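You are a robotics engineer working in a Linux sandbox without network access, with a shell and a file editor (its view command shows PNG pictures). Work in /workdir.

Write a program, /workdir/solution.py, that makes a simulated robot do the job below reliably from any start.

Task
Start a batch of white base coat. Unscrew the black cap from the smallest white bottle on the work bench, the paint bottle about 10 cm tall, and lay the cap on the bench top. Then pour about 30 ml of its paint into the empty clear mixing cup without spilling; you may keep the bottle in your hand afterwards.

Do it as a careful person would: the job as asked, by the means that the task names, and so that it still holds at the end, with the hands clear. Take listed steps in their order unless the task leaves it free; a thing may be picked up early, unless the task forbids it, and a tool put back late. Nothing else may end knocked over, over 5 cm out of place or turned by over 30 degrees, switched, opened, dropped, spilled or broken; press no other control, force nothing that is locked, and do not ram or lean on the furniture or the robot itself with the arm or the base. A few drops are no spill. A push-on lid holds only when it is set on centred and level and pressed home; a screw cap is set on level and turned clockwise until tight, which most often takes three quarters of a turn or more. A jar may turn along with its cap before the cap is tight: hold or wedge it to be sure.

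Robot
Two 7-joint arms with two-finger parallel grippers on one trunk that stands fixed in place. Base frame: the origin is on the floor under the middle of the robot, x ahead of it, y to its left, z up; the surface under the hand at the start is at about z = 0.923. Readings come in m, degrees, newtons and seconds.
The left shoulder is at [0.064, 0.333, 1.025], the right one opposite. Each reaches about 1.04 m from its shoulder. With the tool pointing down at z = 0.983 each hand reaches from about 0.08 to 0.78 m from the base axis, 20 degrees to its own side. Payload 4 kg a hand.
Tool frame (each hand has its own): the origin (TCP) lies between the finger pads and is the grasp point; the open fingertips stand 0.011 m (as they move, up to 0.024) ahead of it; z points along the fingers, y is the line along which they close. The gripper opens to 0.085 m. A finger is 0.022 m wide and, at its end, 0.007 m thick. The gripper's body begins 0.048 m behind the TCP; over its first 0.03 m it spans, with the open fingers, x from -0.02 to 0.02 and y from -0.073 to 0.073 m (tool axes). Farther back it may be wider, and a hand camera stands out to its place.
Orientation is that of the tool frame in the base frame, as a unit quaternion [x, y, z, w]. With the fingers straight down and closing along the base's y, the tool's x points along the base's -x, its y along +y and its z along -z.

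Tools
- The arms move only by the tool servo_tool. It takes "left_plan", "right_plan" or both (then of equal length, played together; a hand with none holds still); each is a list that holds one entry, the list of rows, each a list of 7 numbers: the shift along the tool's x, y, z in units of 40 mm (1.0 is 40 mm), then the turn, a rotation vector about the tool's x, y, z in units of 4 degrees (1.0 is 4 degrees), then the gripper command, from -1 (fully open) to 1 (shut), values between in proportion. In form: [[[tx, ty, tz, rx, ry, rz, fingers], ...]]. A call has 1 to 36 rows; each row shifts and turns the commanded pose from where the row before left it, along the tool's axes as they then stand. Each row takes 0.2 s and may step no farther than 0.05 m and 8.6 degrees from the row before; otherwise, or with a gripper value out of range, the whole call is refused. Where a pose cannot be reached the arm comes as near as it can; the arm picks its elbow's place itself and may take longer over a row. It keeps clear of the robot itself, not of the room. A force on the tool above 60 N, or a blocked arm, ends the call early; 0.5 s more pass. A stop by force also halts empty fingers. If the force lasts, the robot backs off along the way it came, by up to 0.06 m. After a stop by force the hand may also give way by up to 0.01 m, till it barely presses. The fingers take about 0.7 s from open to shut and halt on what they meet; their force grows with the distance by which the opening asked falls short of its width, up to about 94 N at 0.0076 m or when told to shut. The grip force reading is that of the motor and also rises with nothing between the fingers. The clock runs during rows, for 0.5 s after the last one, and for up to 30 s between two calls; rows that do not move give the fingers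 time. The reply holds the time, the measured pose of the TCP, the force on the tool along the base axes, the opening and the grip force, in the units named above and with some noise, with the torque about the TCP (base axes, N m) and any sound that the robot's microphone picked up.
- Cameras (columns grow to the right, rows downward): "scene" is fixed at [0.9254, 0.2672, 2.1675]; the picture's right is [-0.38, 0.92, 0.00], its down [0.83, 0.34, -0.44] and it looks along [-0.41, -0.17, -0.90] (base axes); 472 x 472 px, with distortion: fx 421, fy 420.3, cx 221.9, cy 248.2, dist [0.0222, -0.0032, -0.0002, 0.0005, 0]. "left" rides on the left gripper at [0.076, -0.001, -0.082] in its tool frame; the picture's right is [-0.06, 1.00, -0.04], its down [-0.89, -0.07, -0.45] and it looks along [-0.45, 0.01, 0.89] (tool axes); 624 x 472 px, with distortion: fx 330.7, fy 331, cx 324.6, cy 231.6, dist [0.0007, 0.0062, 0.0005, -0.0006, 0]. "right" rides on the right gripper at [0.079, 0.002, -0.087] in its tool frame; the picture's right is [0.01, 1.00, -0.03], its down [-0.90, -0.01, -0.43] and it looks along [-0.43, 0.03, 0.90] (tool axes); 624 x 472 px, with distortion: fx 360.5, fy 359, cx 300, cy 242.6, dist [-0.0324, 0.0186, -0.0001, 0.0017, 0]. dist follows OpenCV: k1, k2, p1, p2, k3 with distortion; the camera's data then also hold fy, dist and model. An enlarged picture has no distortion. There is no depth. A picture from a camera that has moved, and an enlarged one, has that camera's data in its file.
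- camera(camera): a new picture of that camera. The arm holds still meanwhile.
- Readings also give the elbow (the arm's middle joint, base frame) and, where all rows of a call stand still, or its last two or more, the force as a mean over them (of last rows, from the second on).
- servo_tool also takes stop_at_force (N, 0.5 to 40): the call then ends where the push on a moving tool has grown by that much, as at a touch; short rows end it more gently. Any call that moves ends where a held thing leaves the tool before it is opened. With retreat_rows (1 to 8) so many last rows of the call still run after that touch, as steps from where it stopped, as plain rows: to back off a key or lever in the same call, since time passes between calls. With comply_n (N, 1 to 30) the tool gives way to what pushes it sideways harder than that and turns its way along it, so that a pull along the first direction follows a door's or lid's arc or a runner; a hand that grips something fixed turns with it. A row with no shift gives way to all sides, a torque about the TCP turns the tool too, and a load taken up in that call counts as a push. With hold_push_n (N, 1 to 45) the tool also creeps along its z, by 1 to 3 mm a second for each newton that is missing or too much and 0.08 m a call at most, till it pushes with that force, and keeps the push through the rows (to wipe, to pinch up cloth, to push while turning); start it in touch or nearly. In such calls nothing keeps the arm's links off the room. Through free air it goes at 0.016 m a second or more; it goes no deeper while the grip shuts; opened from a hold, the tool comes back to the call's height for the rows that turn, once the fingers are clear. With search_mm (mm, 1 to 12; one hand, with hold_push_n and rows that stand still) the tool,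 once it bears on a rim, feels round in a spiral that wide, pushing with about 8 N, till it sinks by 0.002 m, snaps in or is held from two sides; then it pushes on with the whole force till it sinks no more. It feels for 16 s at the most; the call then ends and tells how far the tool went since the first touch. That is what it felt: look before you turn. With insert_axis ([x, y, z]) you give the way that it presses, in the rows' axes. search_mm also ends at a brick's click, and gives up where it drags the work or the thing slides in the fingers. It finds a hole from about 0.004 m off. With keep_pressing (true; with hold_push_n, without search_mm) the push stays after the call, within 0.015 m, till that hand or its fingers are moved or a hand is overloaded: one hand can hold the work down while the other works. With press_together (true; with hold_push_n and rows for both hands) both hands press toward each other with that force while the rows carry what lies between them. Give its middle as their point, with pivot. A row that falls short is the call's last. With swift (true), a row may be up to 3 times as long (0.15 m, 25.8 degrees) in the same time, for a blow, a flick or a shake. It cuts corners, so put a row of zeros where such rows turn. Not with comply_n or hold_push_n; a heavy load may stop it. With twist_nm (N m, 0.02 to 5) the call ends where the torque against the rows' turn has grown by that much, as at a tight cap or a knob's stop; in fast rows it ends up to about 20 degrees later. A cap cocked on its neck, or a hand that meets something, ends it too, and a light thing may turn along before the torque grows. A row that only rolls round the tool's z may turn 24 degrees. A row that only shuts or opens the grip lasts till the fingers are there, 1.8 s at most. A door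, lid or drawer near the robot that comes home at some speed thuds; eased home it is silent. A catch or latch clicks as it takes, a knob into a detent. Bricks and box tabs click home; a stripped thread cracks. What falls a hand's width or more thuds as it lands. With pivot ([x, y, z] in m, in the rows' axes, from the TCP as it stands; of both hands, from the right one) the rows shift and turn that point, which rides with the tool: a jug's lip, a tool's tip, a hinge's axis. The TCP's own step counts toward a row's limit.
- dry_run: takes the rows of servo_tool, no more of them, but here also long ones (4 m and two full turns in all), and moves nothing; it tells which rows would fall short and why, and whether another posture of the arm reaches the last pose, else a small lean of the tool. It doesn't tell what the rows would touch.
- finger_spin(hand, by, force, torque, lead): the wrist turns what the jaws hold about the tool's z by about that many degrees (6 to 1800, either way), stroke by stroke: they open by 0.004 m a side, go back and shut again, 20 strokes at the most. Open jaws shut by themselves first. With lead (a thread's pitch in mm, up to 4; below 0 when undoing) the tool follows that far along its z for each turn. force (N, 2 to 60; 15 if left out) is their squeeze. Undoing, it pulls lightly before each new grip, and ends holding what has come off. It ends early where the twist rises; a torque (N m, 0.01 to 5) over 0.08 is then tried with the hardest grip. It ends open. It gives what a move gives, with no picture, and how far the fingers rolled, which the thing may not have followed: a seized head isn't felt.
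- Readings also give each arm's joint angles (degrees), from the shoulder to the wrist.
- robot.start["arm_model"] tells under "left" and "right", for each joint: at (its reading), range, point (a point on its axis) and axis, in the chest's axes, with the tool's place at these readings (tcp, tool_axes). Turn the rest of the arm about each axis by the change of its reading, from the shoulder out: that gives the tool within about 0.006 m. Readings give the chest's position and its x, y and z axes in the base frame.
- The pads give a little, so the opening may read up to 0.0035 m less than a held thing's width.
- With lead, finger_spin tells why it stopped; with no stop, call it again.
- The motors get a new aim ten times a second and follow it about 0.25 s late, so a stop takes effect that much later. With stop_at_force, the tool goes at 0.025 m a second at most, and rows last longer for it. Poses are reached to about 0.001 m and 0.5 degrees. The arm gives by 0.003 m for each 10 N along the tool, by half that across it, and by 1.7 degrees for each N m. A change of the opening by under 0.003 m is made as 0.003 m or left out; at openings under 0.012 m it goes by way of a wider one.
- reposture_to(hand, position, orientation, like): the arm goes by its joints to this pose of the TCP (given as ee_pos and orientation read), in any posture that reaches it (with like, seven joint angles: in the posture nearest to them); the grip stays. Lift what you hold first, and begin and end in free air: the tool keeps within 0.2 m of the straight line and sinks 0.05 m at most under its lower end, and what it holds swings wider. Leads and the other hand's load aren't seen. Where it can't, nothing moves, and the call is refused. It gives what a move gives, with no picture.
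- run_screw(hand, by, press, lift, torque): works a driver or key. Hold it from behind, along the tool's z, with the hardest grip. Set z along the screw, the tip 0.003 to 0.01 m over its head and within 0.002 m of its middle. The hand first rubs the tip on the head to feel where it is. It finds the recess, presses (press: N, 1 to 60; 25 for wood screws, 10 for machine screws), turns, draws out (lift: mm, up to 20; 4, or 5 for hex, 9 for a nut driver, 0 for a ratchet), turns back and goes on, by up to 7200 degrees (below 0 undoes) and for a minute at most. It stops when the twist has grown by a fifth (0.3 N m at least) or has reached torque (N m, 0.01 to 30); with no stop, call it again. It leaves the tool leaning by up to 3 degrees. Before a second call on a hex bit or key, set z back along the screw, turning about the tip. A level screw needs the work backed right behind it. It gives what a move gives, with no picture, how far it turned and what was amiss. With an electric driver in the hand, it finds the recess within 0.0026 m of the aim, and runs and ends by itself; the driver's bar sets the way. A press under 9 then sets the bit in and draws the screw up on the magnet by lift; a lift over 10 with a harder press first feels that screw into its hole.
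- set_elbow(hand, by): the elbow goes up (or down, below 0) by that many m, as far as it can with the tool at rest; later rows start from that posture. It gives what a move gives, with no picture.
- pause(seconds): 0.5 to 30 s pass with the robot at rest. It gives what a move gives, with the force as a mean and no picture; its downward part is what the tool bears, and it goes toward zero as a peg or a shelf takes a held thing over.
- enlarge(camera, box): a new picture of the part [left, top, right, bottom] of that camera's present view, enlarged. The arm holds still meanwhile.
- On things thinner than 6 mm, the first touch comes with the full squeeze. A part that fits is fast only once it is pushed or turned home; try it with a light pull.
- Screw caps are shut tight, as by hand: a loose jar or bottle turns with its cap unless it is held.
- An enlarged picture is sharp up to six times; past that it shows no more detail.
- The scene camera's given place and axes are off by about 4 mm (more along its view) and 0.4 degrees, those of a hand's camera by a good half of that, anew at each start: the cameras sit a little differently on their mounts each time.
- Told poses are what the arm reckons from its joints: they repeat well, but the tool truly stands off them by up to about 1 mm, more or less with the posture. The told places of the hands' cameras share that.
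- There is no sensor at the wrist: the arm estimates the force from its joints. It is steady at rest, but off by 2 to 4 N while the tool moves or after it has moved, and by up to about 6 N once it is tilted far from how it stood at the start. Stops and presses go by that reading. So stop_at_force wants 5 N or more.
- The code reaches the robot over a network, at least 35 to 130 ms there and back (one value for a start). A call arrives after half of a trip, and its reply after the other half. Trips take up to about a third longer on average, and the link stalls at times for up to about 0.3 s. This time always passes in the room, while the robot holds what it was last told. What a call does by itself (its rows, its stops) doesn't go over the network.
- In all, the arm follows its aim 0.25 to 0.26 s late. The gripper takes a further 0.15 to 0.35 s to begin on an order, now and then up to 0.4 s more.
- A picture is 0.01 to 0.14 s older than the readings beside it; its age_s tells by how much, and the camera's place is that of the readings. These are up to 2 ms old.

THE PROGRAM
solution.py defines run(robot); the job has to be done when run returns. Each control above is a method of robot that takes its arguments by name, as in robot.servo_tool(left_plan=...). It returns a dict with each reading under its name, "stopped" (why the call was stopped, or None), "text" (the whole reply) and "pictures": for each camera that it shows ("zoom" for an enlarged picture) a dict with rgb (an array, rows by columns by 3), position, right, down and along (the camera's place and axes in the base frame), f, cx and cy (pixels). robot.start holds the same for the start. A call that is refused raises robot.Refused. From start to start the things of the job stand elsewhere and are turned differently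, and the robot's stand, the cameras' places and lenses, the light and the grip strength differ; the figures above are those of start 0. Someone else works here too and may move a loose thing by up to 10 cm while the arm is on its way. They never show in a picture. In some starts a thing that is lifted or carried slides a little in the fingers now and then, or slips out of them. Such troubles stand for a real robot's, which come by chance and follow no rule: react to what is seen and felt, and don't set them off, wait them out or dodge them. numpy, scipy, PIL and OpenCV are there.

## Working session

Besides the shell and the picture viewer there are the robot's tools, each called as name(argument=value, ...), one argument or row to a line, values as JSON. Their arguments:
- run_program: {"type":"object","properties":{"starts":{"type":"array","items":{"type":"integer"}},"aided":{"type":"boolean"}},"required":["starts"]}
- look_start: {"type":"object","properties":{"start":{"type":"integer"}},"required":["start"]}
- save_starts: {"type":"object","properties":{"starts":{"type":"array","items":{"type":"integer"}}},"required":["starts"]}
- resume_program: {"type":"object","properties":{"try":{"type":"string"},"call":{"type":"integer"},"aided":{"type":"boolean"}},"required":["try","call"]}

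Start 0 reads:
time: 0.0
left_ee_pos: [0.3761, -0.0096, 1.2153]
left_orientation: [0.0, 1.0, 0.0, 0.0]
left_wrist_force: [0.0, 0.0, 0.0]
left_ft_torque: [0.0, 0.0, 0.0]
left_finger_gap: 0.0851
left_grip_force: 0.1
left_joint angles: [54.5, 24.1, 16.0, 44.7, -7.0, 111.9, 137.6]
left_elbow: [0.165, 0.1921, 1.4079]
right_ee_pos: [0.324, -0.3267, 1.2393]
right_orientation: [-0.001, 1.0, 0.0, 0.001]
right_wrist_force: [0.0, 0.0, 0.0]
right_ft_torque: [0.0, 0.0, 0.0]
right_finger_gap: 0.0851
right_grip_force: 0.2
right_joint angles: [78.0, -14.0, 55.7, 76.4, 12.4, 111.0, 161.6]
right_elbow: [0.0479, -0.4261, 1.4341]
chest position: [0.0001, 0.0001, 1.0248]
chest axes: [[1.0, -0.0002, 0.0], [0.0002, 1.0, 0.0], [0.0, 0.0, 1.0]]
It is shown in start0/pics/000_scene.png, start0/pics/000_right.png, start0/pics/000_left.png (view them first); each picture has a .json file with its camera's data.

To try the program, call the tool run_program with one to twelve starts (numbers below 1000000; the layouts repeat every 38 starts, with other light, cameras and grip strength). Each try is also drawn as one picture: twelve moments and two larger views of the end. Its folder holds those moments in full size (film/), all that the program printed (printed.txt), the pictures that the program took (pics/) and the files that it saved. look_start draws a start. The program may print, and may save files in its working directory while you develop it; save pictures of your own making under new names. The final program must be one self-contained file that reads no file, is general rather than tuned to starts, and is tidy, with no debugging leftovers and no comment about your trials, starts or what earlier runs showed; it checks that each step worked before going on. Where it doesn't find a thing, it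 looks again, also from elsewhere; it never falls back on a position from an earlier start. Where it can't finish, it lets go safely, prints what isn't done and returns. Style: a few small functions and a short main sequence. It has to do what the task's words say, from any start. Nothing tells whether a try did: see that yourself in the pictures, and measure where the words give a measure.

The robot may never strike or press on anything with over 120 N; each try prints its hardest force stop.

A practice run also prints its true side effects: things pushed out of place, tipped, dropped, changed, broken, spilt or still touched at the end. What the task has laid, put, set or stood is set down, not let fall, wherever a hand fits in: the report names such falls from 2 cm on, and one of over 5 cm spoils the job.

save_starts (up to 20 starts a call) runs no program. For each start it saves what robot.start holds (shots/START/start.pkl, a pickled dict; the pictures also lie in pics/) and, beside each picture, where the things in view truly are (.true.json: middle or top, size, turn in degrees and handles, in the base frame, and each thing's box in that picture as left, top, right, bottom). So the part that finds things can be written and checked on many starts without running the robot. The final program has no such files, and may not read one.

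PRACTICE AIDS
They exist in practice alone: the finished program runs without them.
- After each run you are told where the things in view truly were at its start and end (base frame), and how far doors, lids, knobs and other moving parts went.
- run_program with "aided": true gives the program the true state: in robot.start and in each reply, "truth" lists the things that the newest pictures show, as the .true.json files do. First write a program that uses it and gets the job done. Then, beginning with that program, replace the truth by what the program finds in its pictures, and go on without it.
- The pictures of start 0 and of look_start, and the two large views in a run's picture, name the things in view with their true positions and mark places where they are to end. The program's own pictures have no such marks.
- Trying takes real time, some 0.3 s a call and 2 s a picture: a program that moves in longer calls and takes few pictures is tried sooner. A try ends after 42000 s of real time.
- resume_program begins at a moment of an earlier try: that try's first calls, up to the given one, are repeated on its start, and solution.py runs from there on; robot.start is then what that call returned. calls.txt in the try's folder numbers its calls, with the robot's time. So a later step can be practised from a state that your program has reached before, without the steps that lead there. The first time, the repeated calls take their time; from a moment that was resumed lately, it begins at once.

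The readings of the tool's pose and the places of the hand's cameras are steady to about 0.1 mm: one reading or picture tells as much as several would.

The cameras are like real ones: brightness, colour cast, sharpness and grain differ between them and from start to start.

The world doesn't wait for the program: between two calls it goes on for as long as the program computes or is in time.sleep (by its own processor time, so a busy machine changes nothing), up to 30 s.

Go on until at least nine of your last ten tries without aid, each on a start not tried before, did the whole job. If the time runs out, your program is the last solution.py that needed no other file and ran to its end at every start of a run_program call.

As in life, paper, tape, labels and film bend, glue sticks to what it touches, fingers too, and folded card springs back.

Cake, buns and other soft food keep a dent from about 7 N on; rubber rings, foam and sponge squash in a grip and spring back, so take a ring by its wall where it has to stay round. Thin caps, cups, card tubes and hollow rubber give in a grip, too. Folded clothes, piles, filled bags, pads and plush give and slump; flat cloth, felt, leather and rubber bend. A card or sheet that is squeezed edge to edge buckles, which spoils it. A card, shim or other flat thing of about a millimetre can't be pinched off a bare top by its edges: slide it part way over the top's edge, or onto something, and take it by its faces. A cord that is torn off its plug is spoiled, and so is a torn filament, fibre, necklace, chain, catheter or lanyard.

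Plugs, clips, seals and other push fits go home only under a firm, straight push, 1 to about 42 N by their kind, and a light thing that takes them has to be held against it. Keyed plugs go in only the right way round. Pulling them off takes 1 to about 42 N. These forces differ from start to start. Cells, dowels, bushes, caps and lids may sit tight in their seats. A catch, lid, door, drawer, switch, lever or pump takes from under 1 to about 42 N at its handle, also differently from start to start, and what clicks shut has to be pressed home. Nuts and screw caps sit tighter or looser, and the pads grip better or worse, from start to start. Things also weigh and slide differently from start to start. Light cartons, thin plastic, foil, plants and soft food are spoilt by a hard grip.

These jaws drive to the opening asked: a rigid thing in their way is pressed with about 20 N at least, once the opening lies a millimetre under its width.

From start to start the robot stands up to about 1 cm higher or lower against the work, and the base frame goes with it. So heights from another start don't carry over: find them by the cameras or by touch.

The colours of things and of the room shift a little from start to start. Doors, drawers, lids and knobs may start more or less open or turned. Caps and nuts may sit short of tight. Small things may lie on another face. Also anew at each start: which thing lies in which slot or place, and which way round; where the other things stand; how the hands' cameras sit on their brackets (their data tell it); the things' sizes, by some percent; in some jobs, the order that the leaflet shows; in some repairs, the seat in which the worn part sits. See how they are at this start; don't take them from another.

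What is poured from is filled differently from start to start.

```bash
cd /workdir; ls -laR . | head -50; cat start0/pics/*.json; nproc; free -g; python3 -c "import cv2, scipy, numpy; print(cv2.__version__, scipy.__version__, numpy.__version__)"
```

```text
.:
total 16
drwxr-xr-x  4 agent agent 4096 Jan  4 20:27 .
drwxr-xr-x 22 root  root  4096 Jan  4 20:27 ..
drwxr-xr-x  2 agent agent 4096 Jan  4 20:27 pics
drwxr-xr-x  3 agent agent 4096 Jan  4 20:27 start0

./pics:
total 8
drwxr-xr-x 2 agent agent 4096 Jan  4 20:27 .
drwxr-xr-x 4 agent agent 4096 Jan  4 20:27 ..

./start0:
total 12
drwxr-xr-x 3 agent agent 4096 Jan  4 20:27 .
drwxr-xr-x 4 agent agent 4096 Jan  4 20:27 ..
drwxr-xr-x 2 agent agent 4096 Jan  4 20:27 pics

./start0/pics:
total 1080
drwxr-xr-x 2 agent agent   4096 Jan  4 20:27 .
drwxr-xr-x 3 agent agent   4096 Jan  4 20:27 ..
-rw-r--r-- 1 agent agent    277 Jan  1  1970 000_left.json
-rw-r--r-- 1 agent agent 439534 Jan  1  1970 000_left.png
-rw-r--r-- 1 agent agent    279 Jan  1  1970 000_right.json
-rw-r--r-- 1 agent agent 339415 Jan  1  1970 000_right.png
-rw-r--r-- 1 agent agent    277 Jan  1  1970 000_scene.json
-rw-r--r-- 1 agent agent 301632 Jan  1  1970 000_scene.png
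{"position": [0.3002, -0.0113, 1.2975], "right": [0.0599, 0.9972, 0.0432], "down": [0.8908, -0.0729, 0.4486], "along": [0.4505, 0.0116, -0.8927], "f": 330.7, "cx": 324.6, "cy": 231.6, "fy": 331.0, "dist": [0.0007, 0.0062, 0.0005, -0.0006, 0], "model": "radial", "age_s": 0.041}{"position": [0.2442, -0.3238, 1.3255], "right": [-0.0088, 0.9995, 0.0288], "down": [0.9032, -0.0044, 0.4292], "along": [0.4291, 0.0298, -0.9027], "f": 360.5, "cx": 300.0, "cy": 242.6, "fy": 359.0, "dist": [-0.0324, 0.0186, -0.0001, 0.0017, 0], "model": "radial", "age_s": 0.027}{"position": [0.9254, 0.2672, 2.1675], "right": [-0.3822, 0.9241, 0.0], "down": [0.8304, 0.3435, -0.4388], "along": [-0.4054, -0.1677, -0.8986], "f": 421.0, "cx": 221.9, "cy": 248.2, "fy": 420.3, "dist": [0.0222, -0.0032, -0.0002, 0.0005, 0], "model": "radial", "age_s": 0.078}2
               total        used        free      shared  buff/cache   available
Mem:               3           0           3           0           0           3
Swap:              0           0           0
4.12.0 1.16.1 2.3.5
```

View /workdir/start0/pics/000_scene.png

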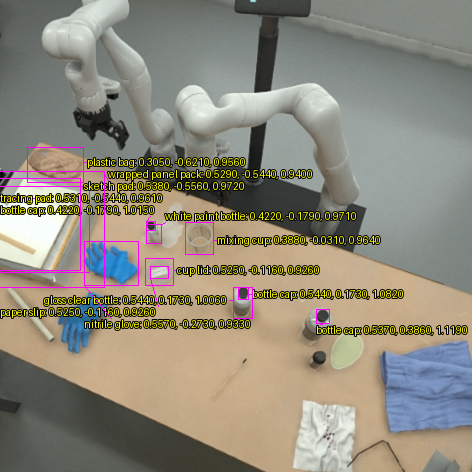

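View /workdir/start0/pics/000_right.png

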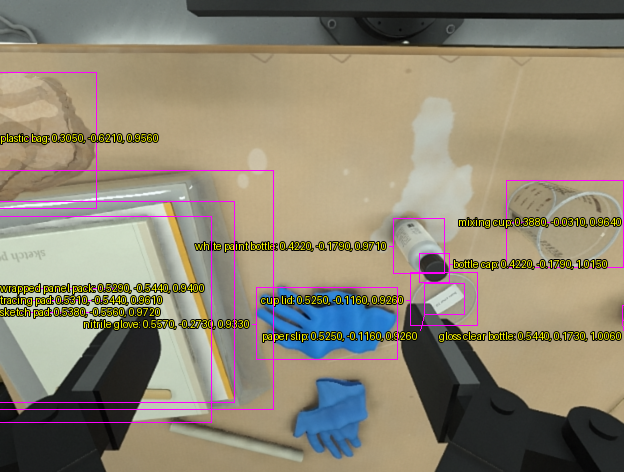

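View /workdir/start0/pics/000_left.png

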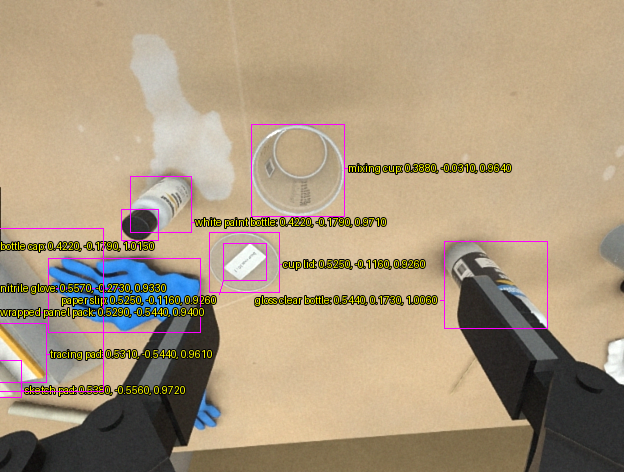

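save_starts(
  starts=[0,1,2,3,4,5,6,7,8,9,10,11,12,13,14,15,16,17,18,19],
)

```text
shots/0: start.pkl, pics/000_scene.true.json, pics/000_right.true.json, pics/000_left.true.json
shots/1: start.pkl, pics/000_scene.true.json, pics/000_right.true.json, pics/000_left.true.json
shots/2: start.pkl, pics/000_scene.true.json, pics/000_right.true.json, pics/000_left.true.json
shots/3: start.pkl, pics/000_scene.true.json, pics/000_right.true.json, pics/000_left.true.json
shots/4: start.pkl, pics/000_scene.true.json, pics/000_right.true.json, pics/000_left.true.json
shots/5: start.pkl, pics/000_scene.true.json, pics/000_right.true.json, pics/000_left.true.json
shots/6: start.pkl, pics/000_scene.true.json, pics/000_right.true.json, pics/000_left.true.json
shots/7: start.pkl, pics/000_scene.true.json, pics/000_right.true.json, pics/000_left.true.json
shots/8: start.pkl, pics/000_scene.true.json, pics/000_right.true.json, pics/000_left.true.json
shots/9: start.pkl, pics/000_scene.true.json, pics/000_right.true.json, pics/000_left.true.json
shots/10: start.pkl, pics/000_scene.true.json, pics/000_right.true.json, pics/000_left.true.json
shots/11: start.pkl, pics/000_scene.true.json, pics/000_right.true.json, pics/000_left.true.json
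shots/12: start.pkl, pics/000_scene.true.json, pics/000_right.true.json, pics/000_left.true.json
shots/13: start.pkl, pics/000_scene.true.json, pics/000_right.true.json, pics/000_left.true.json
shots/14: start.pkl, pics/000_scene.true.json, pics/000_right.true.json, pics/000_left.true.json
shots/15: start.pkl, pics/000_scene.true.json, pics/000_right.true.json, pics/000_left.true.json
shots/16: start.pkl, pics/000_scene.true.json, pics/000_right.true.json, pics/000_left.true.json
shots/17: start.pkl, pics/000_scene.true.json, pics/000_right.true.json, pics/000_left.true.json
shots/18: start.pkl, pics/000_scene.true.json, pics/000_right.true.json, pics/000_left.true.json
shots/19: start.pkl, pics/000_scene.true.json, pics/000_right.true.json, pics/000_left.true.json
```

```bash
cd /workdir; ls -R shots | head -40
```

```text
shots:
0
1
10
11
12
13
14
15
16
17
18
19
2
3
4
5
6
7
8
9

shots/0:
pics
start.pkl

shots/0/pics:
000_left.json
000_left.png
000_left.true.json
000_right.json
000_right.png
000_right.true.json
000_scene.json
000_scene.png
000_scene.true.json

shots/1:
pics
start.pkl
```

```bash
cd /workdir; cat shots/0/pics/000_scene.true.json | python3 -m json.tool --compact; python3 -c "
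import pickle
s=pickle.load(open('shots/0/start.pkl','rb'))
for k,v in s.items():
    if k=='pictures':
        for c,p in v.items(): print(c,{a:(b if a!='rgb' else b.shape) for a,b in p.items()})
    else: print(k,repr(v))
"
```

```text
{"time_s":0.0,"things":[{"name":"white paint bottle","centre":[0.422,-0.179,0.971],"size":[0.036,0.036,0.097],"yaw":-167.0,"tilt":0,"foot_top_z":[0.923,1.02],"box":[146,224,161,243]},{"name":"work bench top","top":[0.569,0.144,0.923],"size":[1.0,0.66],"yaw":-90.0},{"name":"mixing cup","centre":[0.388,-0.031,0.964],"size":[0.08,0.078,0.082],"yaw":-59.0,"tilt":0,"foot_top_z":[0.923,1.005],"box":[185,222,213,254]},{"name":"bottle cap","centre":[0.422,-0.179,1.015],"size":[0.025,0.025,0.017],"yaw":-167.0,"tilt":0,"foot_top_z":[1.006,1.023],"box":[146,221,155,230]},{"name":"bottle cap","centre":[0.544,0.173,1.082],"size":[0.029,0.029,0.021],"yaw":-120.0,"tilt":0,"foot_top_z":[1.071,1.092],"box":[238,287,248,299]},{"name":"gloss clear bottle","centre":[0.544,0.173,1.006],"size":[0.051,0.051,0.166],"yaw":-120.0,"tilt":0,"foot_top_z":[0.923,1.089],"box":[233,287,252,318]},{"name":"paper slip","centre":[0.525,-0.116,0.926],"corners":[[0.552,-0.127,0.925],[0.519,-0.087,0.925],[0.497,-0.105,0.925],[0.53,-0.145,0.925]],"top_z":0.927,"own_corners":[[0.497,-0.105,0.925],[0.53,-0.145,0.925],[0.552,-0.127,0.925],[0.519,-0.087,0.925]],"lies_open":1.0,"box":[150,266,168,278]},{"name":"cup lid","centre":[0.525,-0.116,0.926],"size":[0.089,0.089,0.006],"yaw":-90.0,"tilt":180,"foot_top_z":[0.923,0.929],"box":[145,258,173,285]},{"name":"nitrile glove","centre":[0.557,-0.273,0.933],"corners":[[0.609,-0.205,0.927],[0.544,-0.179,0.931],[0.512,-0.362,0.926],[0.584,-0.352,0.928]],"top_z":0.951,"box":[84,241,138,285]},{"name":"plastic bag","centre":[0.305,-0.621,0.956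],"corners":[[0.345,-0.697,0.974],[0.327,-0.526,0.961],[0.254,-0.544,0.948],[0.247,-0.693,0.927]],"top_z":1.012,"box":[27,147,83,182]},{"name":"tracing pad","centre":[0.531,-0.544,0.961],"size":[0.237,0.295,0.006],"yaw":-81.0,"tilt":0,"foot_top_z":[0.958,0.964],"box":[-17,186,89,272]},{"name":"sketch pad","centre":[0.538,-0.556,0.972],"size":[0.203,0.29,0.016],"yaw":-83.0,"tilt":0,"foot_top_z":[0.964,0.98],"box":[-20,178,80,270]},{"name":"wrapped panel pack","centre":[0.529,-0.544,0.94],"size":[0.352,0.337,0.036],"yaw":-84.0,"tilt":0,"foot_top_z":[0.923,0.958],"box":[-31,171,104,287]},{"name":"bottle cap","centre":[0.537,0.386,1.119],"size":[0.029,0.029,0.021],"yaw":-74.0,"tilt":0,"foot_top_z":[1.108,1.129],"box":[316,309,329,323]}]}
stopped None
text 'time: 0.0\nleft_ee_pos: [0.3761, -0.0096, 1.2153]\nleft_orientation: [0.0, 1.0, 0.0, 0.0]\nleft_wrist_force: [0.0, 0.0, 0.0]\nleft_ft_torque: [0.0, 0.0, 0.0]\nleft_finger_gap: 0.0851\nleft_grip_force: 0.1\nleft_joint angles: [54.5, 24.1, 16.0, 44.7, -7.0, 111.9, 137.6]\nleft_elbow: [0.165, 0.1921, 1.4079]\nright_ee_pos: [0.324, -0.3267, 1.2393]\nright_orientation: [-0.001, 1.0, 0.0, 0.001]\nright_wrist_force: [0.0, 0.0, 0.0]\nright_ft_torque: [0.0, 0.0, 0.0]\nright_finger_gap: 0.0851\nright_grip_force: 0.2\nright_joint angles: [78.0, -14.0, 55.7, 76.4, 12.4, 111.0, 161.6]\nright_elbow: [0.0479, -0.4261, 1.4341]\nchest position: [0.0001, 0.0001, 1.0248]\nchest axes: [[1.0, -0.0002, 0.0], [0.0002, 1.0, 0.0], [0.0, 0.0, 1.0]]'
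time 0.0
left_ee_pos [0.3761, -0.0096, 1.2153]
left_orientation [0.0, 1.0, 0.0, 0.0]
left_wrist_force [0.0, 0.0, 0.0]
left_ft_torque [0.0, 0.0, 0.0]
left_finger_gap 0.0851
left_grip_force 0.1
left_joint angles [54.5, 24.1, 16.0, 44.7, -7.0, 111.9, 137.6]
left_elbow [0.165, 0.1921, 1.4079]
right_ee_pos [0.324, -0.3267, 1.2393]
right_orientation [-0.001, 1.0, 0.0, 0.001]
right_wrist_force [0.0, 0.0, 0.0]
right_ft_torque [0.0, 0.0, 0.0]
right_finger_gap 0.0851
right_grip_force 0.2
right_joint angles [78.0, -14.0, 55.7, 76.4, 12.4, 111.0, 161.6]
right_elbow [0.0479, -0.4261, 1.4341]
chest position [0.0001, 0.0001, 1.0248]
chest axes [[1.0, -0.0002, 0.0], [0.0002, 1.0, 0.0], [0.0, 0.0, 1.0]]
scene {'position': array([0.9254, 0.2672, 2.1675]), 'right': array([-0.3822,  0.9241,  0.    ]), 'down': array([ 0.8304,  0.3435, -0.4388]), 'along': array([-0.4054, -0.1677, -0.8986]), 'f': 421.0, 'cx': 221.9, 'cy': 248.2, 'fy': 420.3, 'dist': array([ 0.0222, -0.0032, -0.0002,  0.0005,  0.    ]), 'model': 'radial', 'age_s': 0.078, 'rgb': (472, 472, 3)}
right {'position': array([ 0.2442, -0.3238,  1.3255]), 'right': array([-0.0088,  0.9995,  0.0288]), 'down': array([ 0.9032, -0.0044,  0.4292]), 'along': array([ 0.4291,  0.0298, -0.9027]), 'f': 360.5, 'cx': 300.0, 'cy': 242.6, 'fy': 359.0, 'dist': array([-0.0324,  0.0186, -0.0001,  0.0017,  0.    ]), 'model': 'radial', 'age_s': 0.027, 'rgb': (472, 624, 3)}
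left {'position': array([ 0.3002, -0.0113,  1.2975]), 'right': array([0.0599, 0.9972, 0.0432]), 'down': array([ 0.8908, -0.0729,  0.4486]), 'along': array([ 0.4505,  0.0116, -0.8927]), 'f': 330.7, 'cx': 324.6, 'cy': 231.6, 'fy': 331.0, 'dist': array([ 0.0007,  0.0062,  0.0005, -0.0006,  0.    ]), 'model': 'radial', 'age_s': 0.041, 'rgb': (472, 624, 3)}
arm_model {'left': {'at': [54.5, 24.06, 16.03, 44.71, -6.98, 111.92, 137.59], 'range': [[-175.0, 175.0], [-126.0, 126.0], [-175.0, 175.0], [2.0, 145.0], [-175.0, 175.0], [-117.0, 117.0], [-175.0, 175.0]], 'point': [[0.06, 0.33, -0.1284], [0.0644, 0.3331, 0.0], [0.1194, 0.267, 0.1921], [0.1651, 0.1923, 0.3835], [0.3038, 0.057, 0.4606], [0.3763, -0.0094, 0.5001], [0.3761, -0.0095, 0.3327]], 'axis': [[0.0, 0.0, -1.0], [0.8141, 0.5807, 0.0], [0.2367, -0.3319, 0.9131], [0.636, 0.7634, 0.1126], [0.6849, -0.6257, 0.3733], [0.6745, 0.7383, -0.0002], [-0.0001, -0.0001, -1.0]], 'slides': [False, False, False, False, False, False, False], 'tcp': [0.3761, -0.0095, 0.1906], 'tool_axes': [[-1.0, 0.0001, 0.0001], [0.0001, 1.0, -0.0001], [-0.0001, -0.0001, -1.0]]}, 'right': {'at': [77.99, -13.96, 55.72, 76.41, 12.38, 111.02, 161.55], 'range': [[-175.0, 175.0], [-126.0, 126.0], [-175.0, 175.0], [2.0, 145.0], [-175.0, 175.0], [-117.0, 117.0], [-175.0, 175.0]], 'point': [[0.06, -0.33, -0.1284], [0.0653, -0.3311, 0.0], [0.0609, -0.3821, 0.2042], [0.0479, -0.426, 0.4096], [0.2298, -0.3583, 0.4859], [0.3234, -0.3266, 0.5241], [0.3237, -0.3265, 0.3566]], 'axis': [[0.0, 0.0, 1.0], [-0.9781, 0.208, 0.0], [0.0502, 0.2359, -0.9705], [-0.3841, 0.9015, 0.1993], [-0.8843, -0.2972, -0.3602], [-0.3183, 0.948, -0.0007], [-0.0018, 0.0001, 1.0]], 'slides': [False, False, False, False, False, False, False], 'tcp': [0.3239, -0.3265, 0.2146], 'tool_axes': [[-1.0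, -0.002, -0.0018], [-0.002, 1.0, -0.0001], [0.0018, -0.0001, -1.0]]}}
```

```bash
cd /workdir; mkdir -p dev; cat > dev/truth.py <<'E'
import json,glob,os
def truth(s):
    d={}
    out=[]
    for c in ('scene','left','right'):
        for t in json.load(open(f'/workdir/shots/{s}/pics/000_{c}.true.json'))['things']:
            k=(t['name'],tuple(t.get('centre',t.get('top'))))
            if k not in d: d[k]=1; out.append(t)
    return out
def get(s,name):
    return [t for t in truth(s) if t['name']==name]
def starts():
    return sorted(int(x) for x in os.listdir('/workdir/shots'))
E
cd dev; python3 -c "
from truth import *
import pickle
for s in starts():
    st=pickle.load(open(f'../shots/{s}/start.pkl','rb'))
    b=get(s,'white paint bottle')[0]; c=get(s,'mixing cup')[0]
    cap=min(get(s,'bottle cap'),key=lambda t:abs(t['centre'][0]-b['centre'][0])+abs(t['centre'][1]-b['centre'][1]))
    print(s,b['centre'],b['size'],b['foot_top_z'],cap['size'],cap['foot_top_z'],'|',c['centre'],c['size'],st['left_ee_pos'],st['right_ee_pos'],st['pictures']['scene']['position'])
print(set(t['name'] for s in starts() for t in truth(s)))
"
python3 -c "
from PIL import Image
for k in range(2):
    W=Image.new('RGB',(472*4,472*3))
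    for i in range(12):
        s=k*12+i
        if s<20: W.paste(Image.open(f'/workdir/shots/{s}/pics/000_scene.png'),(472*(i%4),472*(i//4)))
    W.save(f'/workdir/dev/m{k}.png')
"
```

```text
0 [0.422, -0.179, 0.971] [0.036, 0.036, 0.097] [0.923, 1.02] [0.025, 0.025, 0.017] [1.006, 1.023] | [0.388, -0.031, 0.964] [0.08, 0.078, 0.082] [0.3761, -0.0096, 1.2153] [0.324, -0.3267, 1.2393] [0.9254 0.2672 2.1675]
1 [0.433, 0.042, 0.971] [0.036, 0.036, 0.097] [0.923, 1.02] [0.025, 0.025, 0.017] [1.006, 1.023] | [0.817, -0.081, 0.964] [0.08, 0.078, 0.082] [0.333, 0.1748, 1.2161] [0.352, -0.1354, 1.2162] [ 0.9637 -0.2411  2.1835]
2 [0.636, 0.061, 0.969] [0.036, 0.036, 0.097] [0.92, 1.017] [0.025, 0.025, 0.017] [1.004, 1.021] | [0.808, -0.044, 0.961] [0.08, 0.078, 0.082] [0.3481, 0.1425, 1.213] [0.3596, -0.1089, 1.2134] [0.9782 0.117  2.1935]
3 [0.405, 0.021, 0.966] [0.036, 0.036, 0.097] [0.917, 1.014] [0.025, 0.025, 0.017] [1.001, 1.018] | [0.396, 0.212, 0.959] [0.08, 0.078, 0.082] [0.3215, 0.195, 1.2435] [0.3612, -0.1057, 1.2318] [ 0.5871 -0.0297  2.2289]
4 [0.73, -0.064, 0.974] [0.036, 0.036, 0.097] [0.925, 1.022] [0.025, 0.025, 0.017] [1.009, 1.026] | [0.389, -0.029, 0.967] [0.08, 0.078, 0.082] [0.3661, 0.0867, 1.2187] [0.3364, -0.1685, 1.2181] [0.2231 0.1419 2.2112]
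5 [0.406, -0.134, 0.961] [0.036, 0.036, 0.097] [0.913, 1.01] [0.025, 0.025, 0.017] [0.996, 1.013] | [0.689, 0.113, 0.954] [0.08, 0.078, 0.082] [0.3703, 0.0658, 1.2314] [0.3368, -0.1674, 1.2282] [0.8895 0.2541 2.1604]
6 [0.412, -0.071, 0.967] [0.036, 0.036, 0.097] [0.919, 1.016] [0.025, 0.025, 0.017] [1.002, 1.019] | [0.359, 0.098, 0.96] [0.08, 0.078, 0.082] [0.3575, 0.116, 1.2119] [0.3215, -0.1958, 1.2468] [0.7108 0.3331 2.2207]
7 [0.728, -0.154, 0.961] [0.036, 0.036, 0.097] [0.912, 1.009] [0.029, 0.029, 0.021] [1.061, 1.082] | [0.717, 0.099, 0.953] [0.08, 0.078, 0.082] [0.3688, 0.0756, 1.2054] [0.3239, -0.192, 1.2052] [0.7047 0.5211 2.146 ]
8 [0.744, -0.212, 0.978] [0.036, 0.036, 0.097] [0.929, 1.026] [0.029, 0.029, 0.021] [1.078, 1.099] | [0.382, -0.096, 0.97] [0.08, 0.078, 0.082] [0.3736, 0.0439, 1.2219] [0.3373, -0.3126, 1.222] [0.7504 0.4147 2.1829]
9 [0.416, -0.096, 0.974] [0.036, 0.036, 0.097] [0.925, 1.022] [0.025, 0.025, 0.017] [1.009, 1.026] | [0.298, 0.012, 0.966] [0.08, 0.078, 0.082] [0.3599, 0.1081, 1.2178] [0.3319, -0.1774, 1.2176] [ 0.3731 -0.194   2.2249]
10 [0.402, -0.209, 0.96] [0.036, 0.036, 0.097] [0.912, 1.009] [0.025, 0.025, 0.017] [0.995, 1.012] | [0.676, 0.098, 0.953] [0.08, 0.078, 0.082] [0.458, 0.0351, 1.2049] [0.3618, -0.284, 1.2048] [0.7684 0.2326 2.2142]
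11 [0.406, -0.072, 0.967] [0.036, 0.036, 0.097] [0.919, 1.016] [0.025, 0.025, 0.017] [1.002, 1.019] | [0.727, 0.095, 0.96] [0.08, 0.078, 0.082] [0.3543, 0.1275, 1.2116] [0.3291, -0.1816, 1.2116] [0.9778 0.0453 2.1582]
12 [0.702, -0.013, 0.966] [0.036, 0.036, 0.097] [0.918, 1.015] [0.025, 0.025, 0.017] [1.001, 1.018] | [0.614, 0.048, 0.959] [0.08, 0.078, 0.082] [0.3358, 0.1698, 1.2107] [0.3398, -0.1608, 1.211] [ 1.0777 -0.0483  2.2476]Traceback (most recent call last):
  File "<string>", line 7, in <module>
    cap=min(get(s,'bottle cap'),key=lambda t:abs(t['centre'][0]-b['centre'][0])+abs(t['centre'][1]-b['centre'][1]))
ValueError: min() iterable argument is empty
```

View /workdir/dev/m0.png

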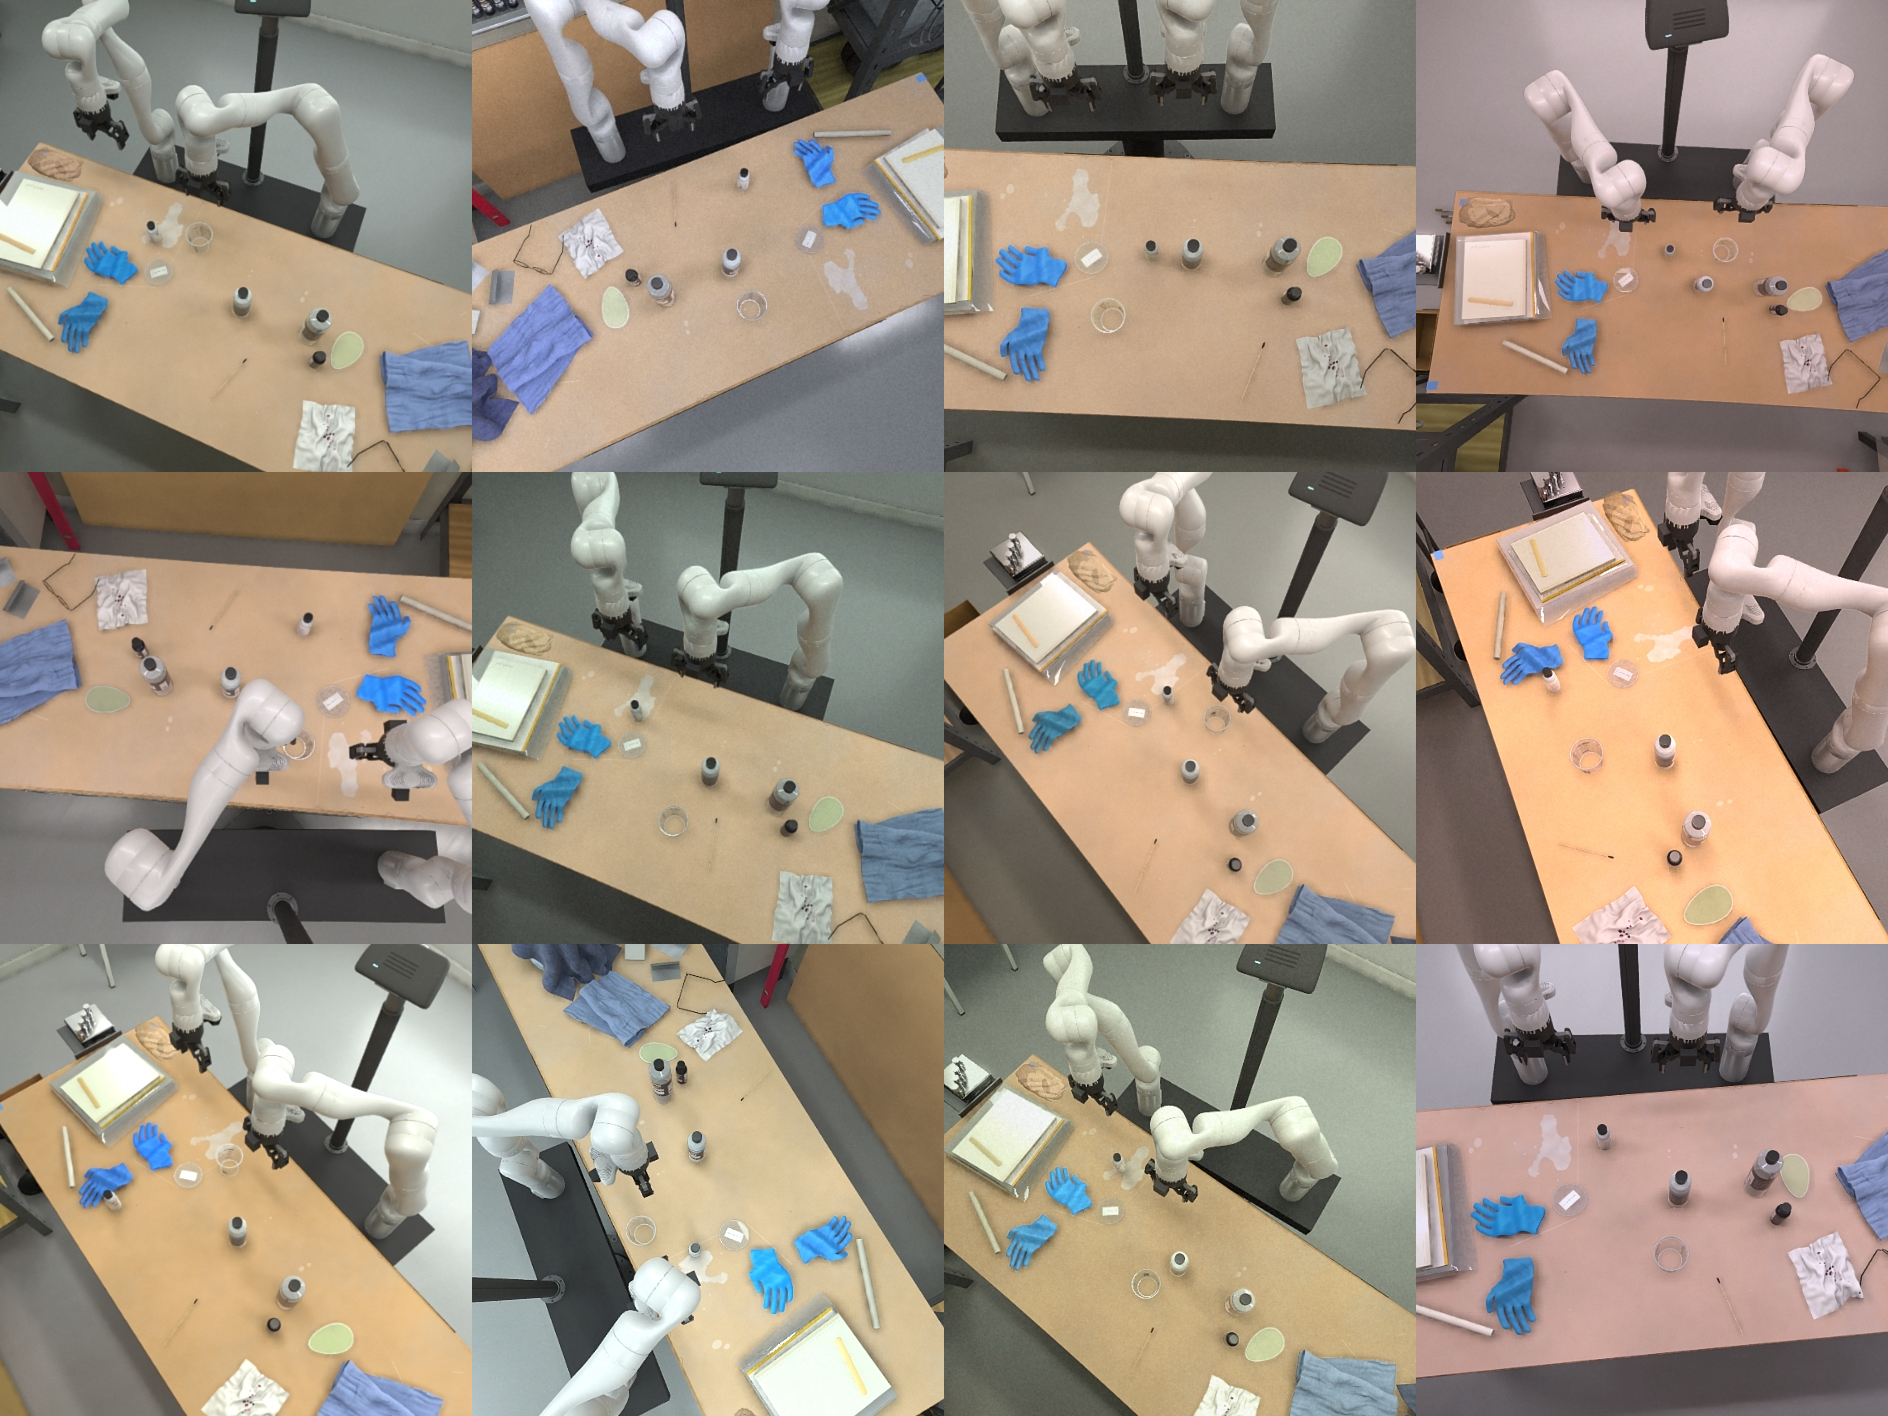

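```bash
cd /workdir/dev; python3 -c "
from truth import *
import pickle
for s in starts():
    st=pickle.load(open(f'../shots/{s}/start.pkl','rb'))
    b=get(s,'white paint bottle')[0]; c=get(s,'mixing cup')[0]
    print(s,b['centre'],b['size'],'|',c['centre'],c['size'],[t['centre'][:2] for t in get(s,'gloss clear bottle')],[t['centre'][:2] for t in get(s,'cup lid')],get(s,'work bench top')[:1])
for n in set(t['name'] for s in starts() for t in truth(s)):
    l=[t for s in starts() for t in truth(s) if t['name']==n]
    print(n,len(l),l[0].get('size'),l[0].get('centre'))
"

```

```text
0 [0.422, -0.179, 0.971] [0.036, 0.036, 0.097] | [0.388, -0.031, 0.964] [0.08, 0.078, 0.082] [[0.544, 0.173]] [[0.525, -0.116]] [{'name': 'work bench top', 'top': [0.569, 0.144, 0.923], 'size': [1.0, 0.66], 'yaw': -90.0}]
1 [0.433, 0.042, 0.971] [0.036, 0.036, 0.097] | [0.817, -0.081, 0.964] [0.08, 0.078, 0.082] [[0.681, -0.092]] [[0.675, 0.173]] [{'name': 'work bench top', 'top': [0.648, -0.088, 0.923], 'size': [1.0, 0.66], 'yaw': 94.0}]
2 [0.636, 0.061, 0.969] [0.036, 0.036, 0.097] | [0.808, -0.044, 0.961] [0.08, 0.078, 0.082] [[0.656, 0.165]] [[0.641, -0.103]] [{'name': 'work bench top', 'top': [0.699, 0.154, 0.92], 'size': [1.0, 0.66], 'yaw': -93.0}]
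3 [0.405, 0.021, 0.966] [0.036, 0.036, 0.097] | [0.396, 0.212, 0.959] [0.08, 0.078, 0.082] [[0.52, 0.141]] [[0.514, -0.129]] [{'name': 'work bench top', 'top': [0.552, 0.131, 0.917], 'size': [1.0, 0.66], 'yaw': -89.0}]
4 [0.73, -0.064, 0.974] [0.036, 0.036, 0.097] | [0.389, -0.029, 0.967] [0.08, 0.078, 0.082] [[0.555, 0.146]] [[0.519, -0.141]] [{'name': 'work bench top', 'top': [0.584, 0.114, 0.926], 'size': [1.0, 0.66], 'yaw': -95.0}]
5 [0.406, -0.134, 0.961] [0.036, 0.036, 0.097] | [0.689, 0.113, 0.954] [0.08, 0.078, 0.082] [[0.523, 0.16]] [[0.503, -0.112]] [{'name': 'work bench top', 'top': [0.546, 0.148, 0.913], 'size': [1.0, 0.66], 'yaw': -90.0}]
6 [0.412, -0.071, 0.967] [0.036, 0.036, 0.097] | [0.359, 0.098, 0.96] [0.08, 0.078, 0.082] [[0.535, 0.163]] [[0.517, -0.112]] [{'name': 'work bench top', 'top': [0.566, 0.147, 0.919], 'size': [1.0, 0.66], 'yaw': -91.0}]
7 [0.728, -0.154, 0.961] [0.036, 0.036, 0.097] | [0.717, 0.099, 0.953] [0.08, 0.078, 0.082] [[0.535, 0.177]] [[0.533, -0.111]] [{'name': 'work bench top', 'top': [0.581, 0.148, 0.912], 'size': [1.0, 0.66], 'yaw': -91.0}]
8 [0.744, -0.212, 0.978] [0.036, 0.036, 0.097] | [0.382, -0.096, 0.97] [0.08, 0.078, 0.082] [[0.515, 0.112]] [[0.504, -0.156]] [{'name': 'work bench top', 'top': [0.55, 0.103, 0.929], 'size': [1.0, 0.66], 'yaw': -91.0}]
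9 [0.416, -0.096, 0.974] [0.036, 0.036, 0.097] | [0.298, 0.012, 0.966] [0.08, 0.078, 0.082] [[0.543, 0.174]] [[0.541, -0.102]] [{'name': 'work bench top', 'top': [0.57, 0.159, 0.925], 'size': [1.0, 0.66], 'yaw': -87.0}]
10 [0.402, -0.209, 0.96] [0.036, 0.036, 0.097] | [0.676, 0.098, 0.953] [0.08, 0.078, 0.082] [[0.576, 0.145]] [[0.544, -0.144]] [{'name': 'work bench top', 'top': [0.603, 0.113, 0.912], 'size': [1.0, 0.66], 'yaw': -94.0}]
11 [0.406, -0.072, 0.967] [0.036, 0.036, 0.097] | [0.727, 0.095, 0.96] [0.08, 0.078, 0.082] [[0.566, 0.121]] [[0.565, -0.163]] [{'name': 'work bench top', 'top': [0.589, 0.099, 0.919], 'size': [1.0, 0.66], 'yaw': -86.0}]
12 [0.702, -0.013, 0.966] [0.036, 0.036, 0.097] | [0.614, 0.048, 0.959] [0.08, 0.078, 0.082] [] [] [{'name': 'work bench top', 'top': [0.908, 0.068, 0.918], 'size': [1.0, 0.66], 'yaw': -97.0}]
13 [0.75, -0.106, 0.959] [0.036, 0.036, 0.097] | [0.719, 0.087, 0.952] [0.08, 0.078, 0.082] [] [] [{'name': 'work bench top', 'top': [0.927, 0.164, 0.911], 'size': [1.0, 0.66], 'yaw': -87.0}]
14 [0.484, 0.157, 0.96] [0.036, 0.036, 0.097] | [0.78, -0.119, 0.953] [0.08, 0.078, 0.082] [[0.632, -0.131]] [[0.609, 0.159]] [{'name': 'work bench top', 'top': [0.595, -0.103, 0.912], 'size': [1.0, 0.66], 'yaw': 96.0}]
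15 [0.431, 0.127, 0.96] [0.036, 0.036, 0.097] | [0.742, 0.107, 0.953] [0.08, 0.078, 0.082] [[0.524, 0.14]] [[0.503, -0.14]] [{'name': 'work bench top', 'top': [0.571, 0.114, 0.912], 'size': [1.0, 0.66], 'yaw': -96.0}]
16 [0.389, 0.105, 0.969] [0.036, 0.036, 0.097] | [0.716, -0.092, 0.961] [0.08, 0.078, 0.082] [[0.575, -0.072]] [[0.56, 0.206]] [{'name': 'work bench top', 'top': [0.546, -0.057, 0.92], 'size': [1.0, 0.66], 'yaw': 96.0}]
17 [0.366, -0.123, 0.978] [0.036, 0.036, 0.097] | [0.361, -0.028, 0.971] [0.08, 0.078, 0.082] [[0.55, 0.142]] [[0.537, -0.146]] [{'name': 'work bench top', 'top': [0.586, 0.112, 0.93], 'size': [1.0, 0.66], 'yaw': -91.0}]
18 [0.446, -0.189, 0.971] [0.036, 0.036, 0.097] | [0.386, 0.114, 0.964] [0.08, 0.078, 0.082] [[0.518, 0.115]] [[0.522, -0.165]] [{'name': 'work bench top', 'top': [0.56, 0.096, 0.923], 'size': [1.0, 0.66], 'yaw': -89.0}]
19 [0.587, -0.161, 0.968] [0.036, 0.036, 0.097] | [0.624, 0.077, 0.961] [0.08, 0.078, 0.082] [[0.536, 0.076]] [[0.512, -0.197]] [{'name': 'work bench top', 'top': [0.575, 0.058, 0.92], 'size': [1.0, 0.66], 'yaw': -95.0}]
work bench top 20 [1.0, 0.66] None
bottle cap 63 [0.025, 0.025, 0.017] [0.422, -0.179, 1.015]
paper slip 18 None [0.525, -0.116, 0.926]
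candy paint bottle 6 [0.036, 0.036, 0.097] [0.618, -0.374, 0.971]
gloss clear bottle 18 [0.051, 0.051, 0.166] [0.544, 0.173, 1.006]
nitrile glove 21 None [0.557, -0.273, 0.933]
plastic bag 3 None [0.305, -0.621, 0.956]
sanding pad 2 [0.128, 0.079, 0.004] [0.506, 0.436, 0.921]
mixing cup 20 [0.08, 0.078, 0.082] [0.388, -0.031, 0.964]
wrapped panel pack 3 [0.352, 0.337, 0.036] [0.529, -0.544, 0.94]
masking film roll 3 [0.02, 0.253, 0.019] [0.384, 0.451, 0.933]
white paint bottle 20 [0.036, 0.036, 0.097] [0.422, -0.179, 0.971]
cotton swab 3 [0.164, 0.004, 0.004] [0.416, -0.185, 0.925]
tracing pad 3 [0.237, 0.295, 0.006] [0.531, -0.544, 0.961]
cup lid 18 [0.089, 0.089, 0.006] [0.525, -0.116, 0.926]
sketch pad 3 [0.203, 0.29, 0.016] [0.538, -0.556, 0.972]
reducer bottle 17 [0.062, 0.062, 0.203] [0.697, -0.304, 1.024]
```

View /workdir/dev/m1.png

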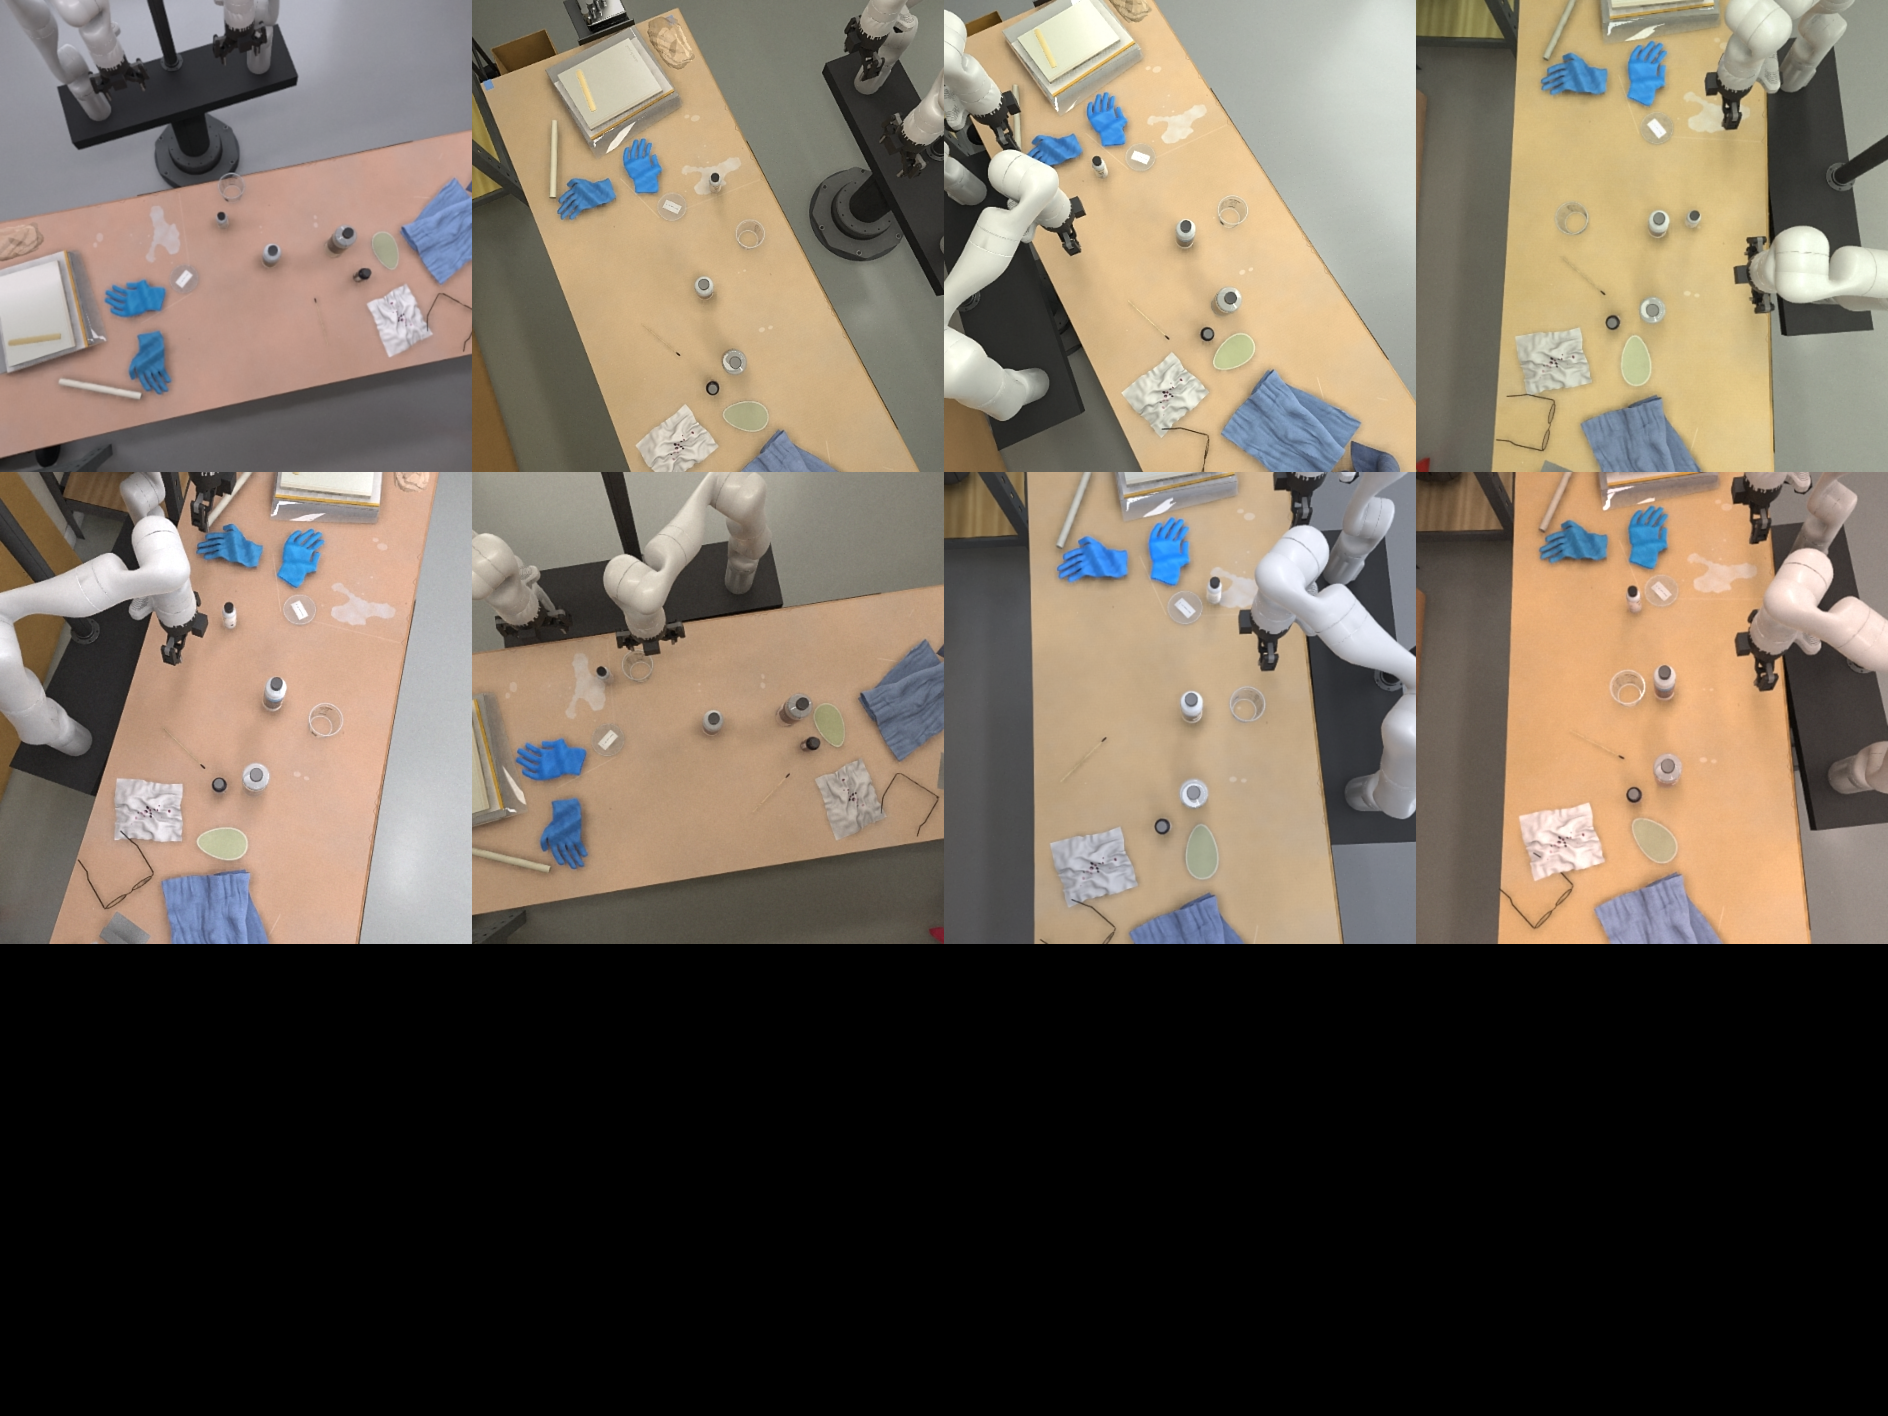

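```bash
cd /workdir; cat > solution.py <<'E'
import numpy as np, pickle, time
def run(robot):
    print(robot.start.get('truth'))
    print([m for m in dir(robot) if not m.startswith('_')])
    r=robot.enlarge(camera='right',box=[380,205,470,295]); print(r['text']); print({k:(v if k!='rgb' else v.shape) for k,v in r['pictures']['zoom'].items()}, r.keys())
    r=robot.enlarge(camera='right',box=[500,165,624,280]); print({k:(v if k!='rgb' else v.shape) for k,v in r['pictures']['zoom'].items()})
    r=robot.enlarge(camera='left',box=[240,110,360,230])
    r=robot.enlarge(camera='scene',box=[135,195,225,285]); print({k:(v if k!='rgb' else v.shape) for k,v in r['pictures']['zoom'].items()})
    r=robot.servo_tool(left_plan=[[[0,0.5,0,0,0,0,-1]]*3]); print(r['text']); print(r.keys(), r['pictures'].keys())
    r=robot.dry_run(right_plan=[[[0,0,2,0,0,0,-1],[0,0,0,0,-15,0,-1],[0,0,20,0,0,0,-1]]]); print(r)
    r=robot.pause(seconds=1); print(r['text'])
E
```

```text
(no output)
```

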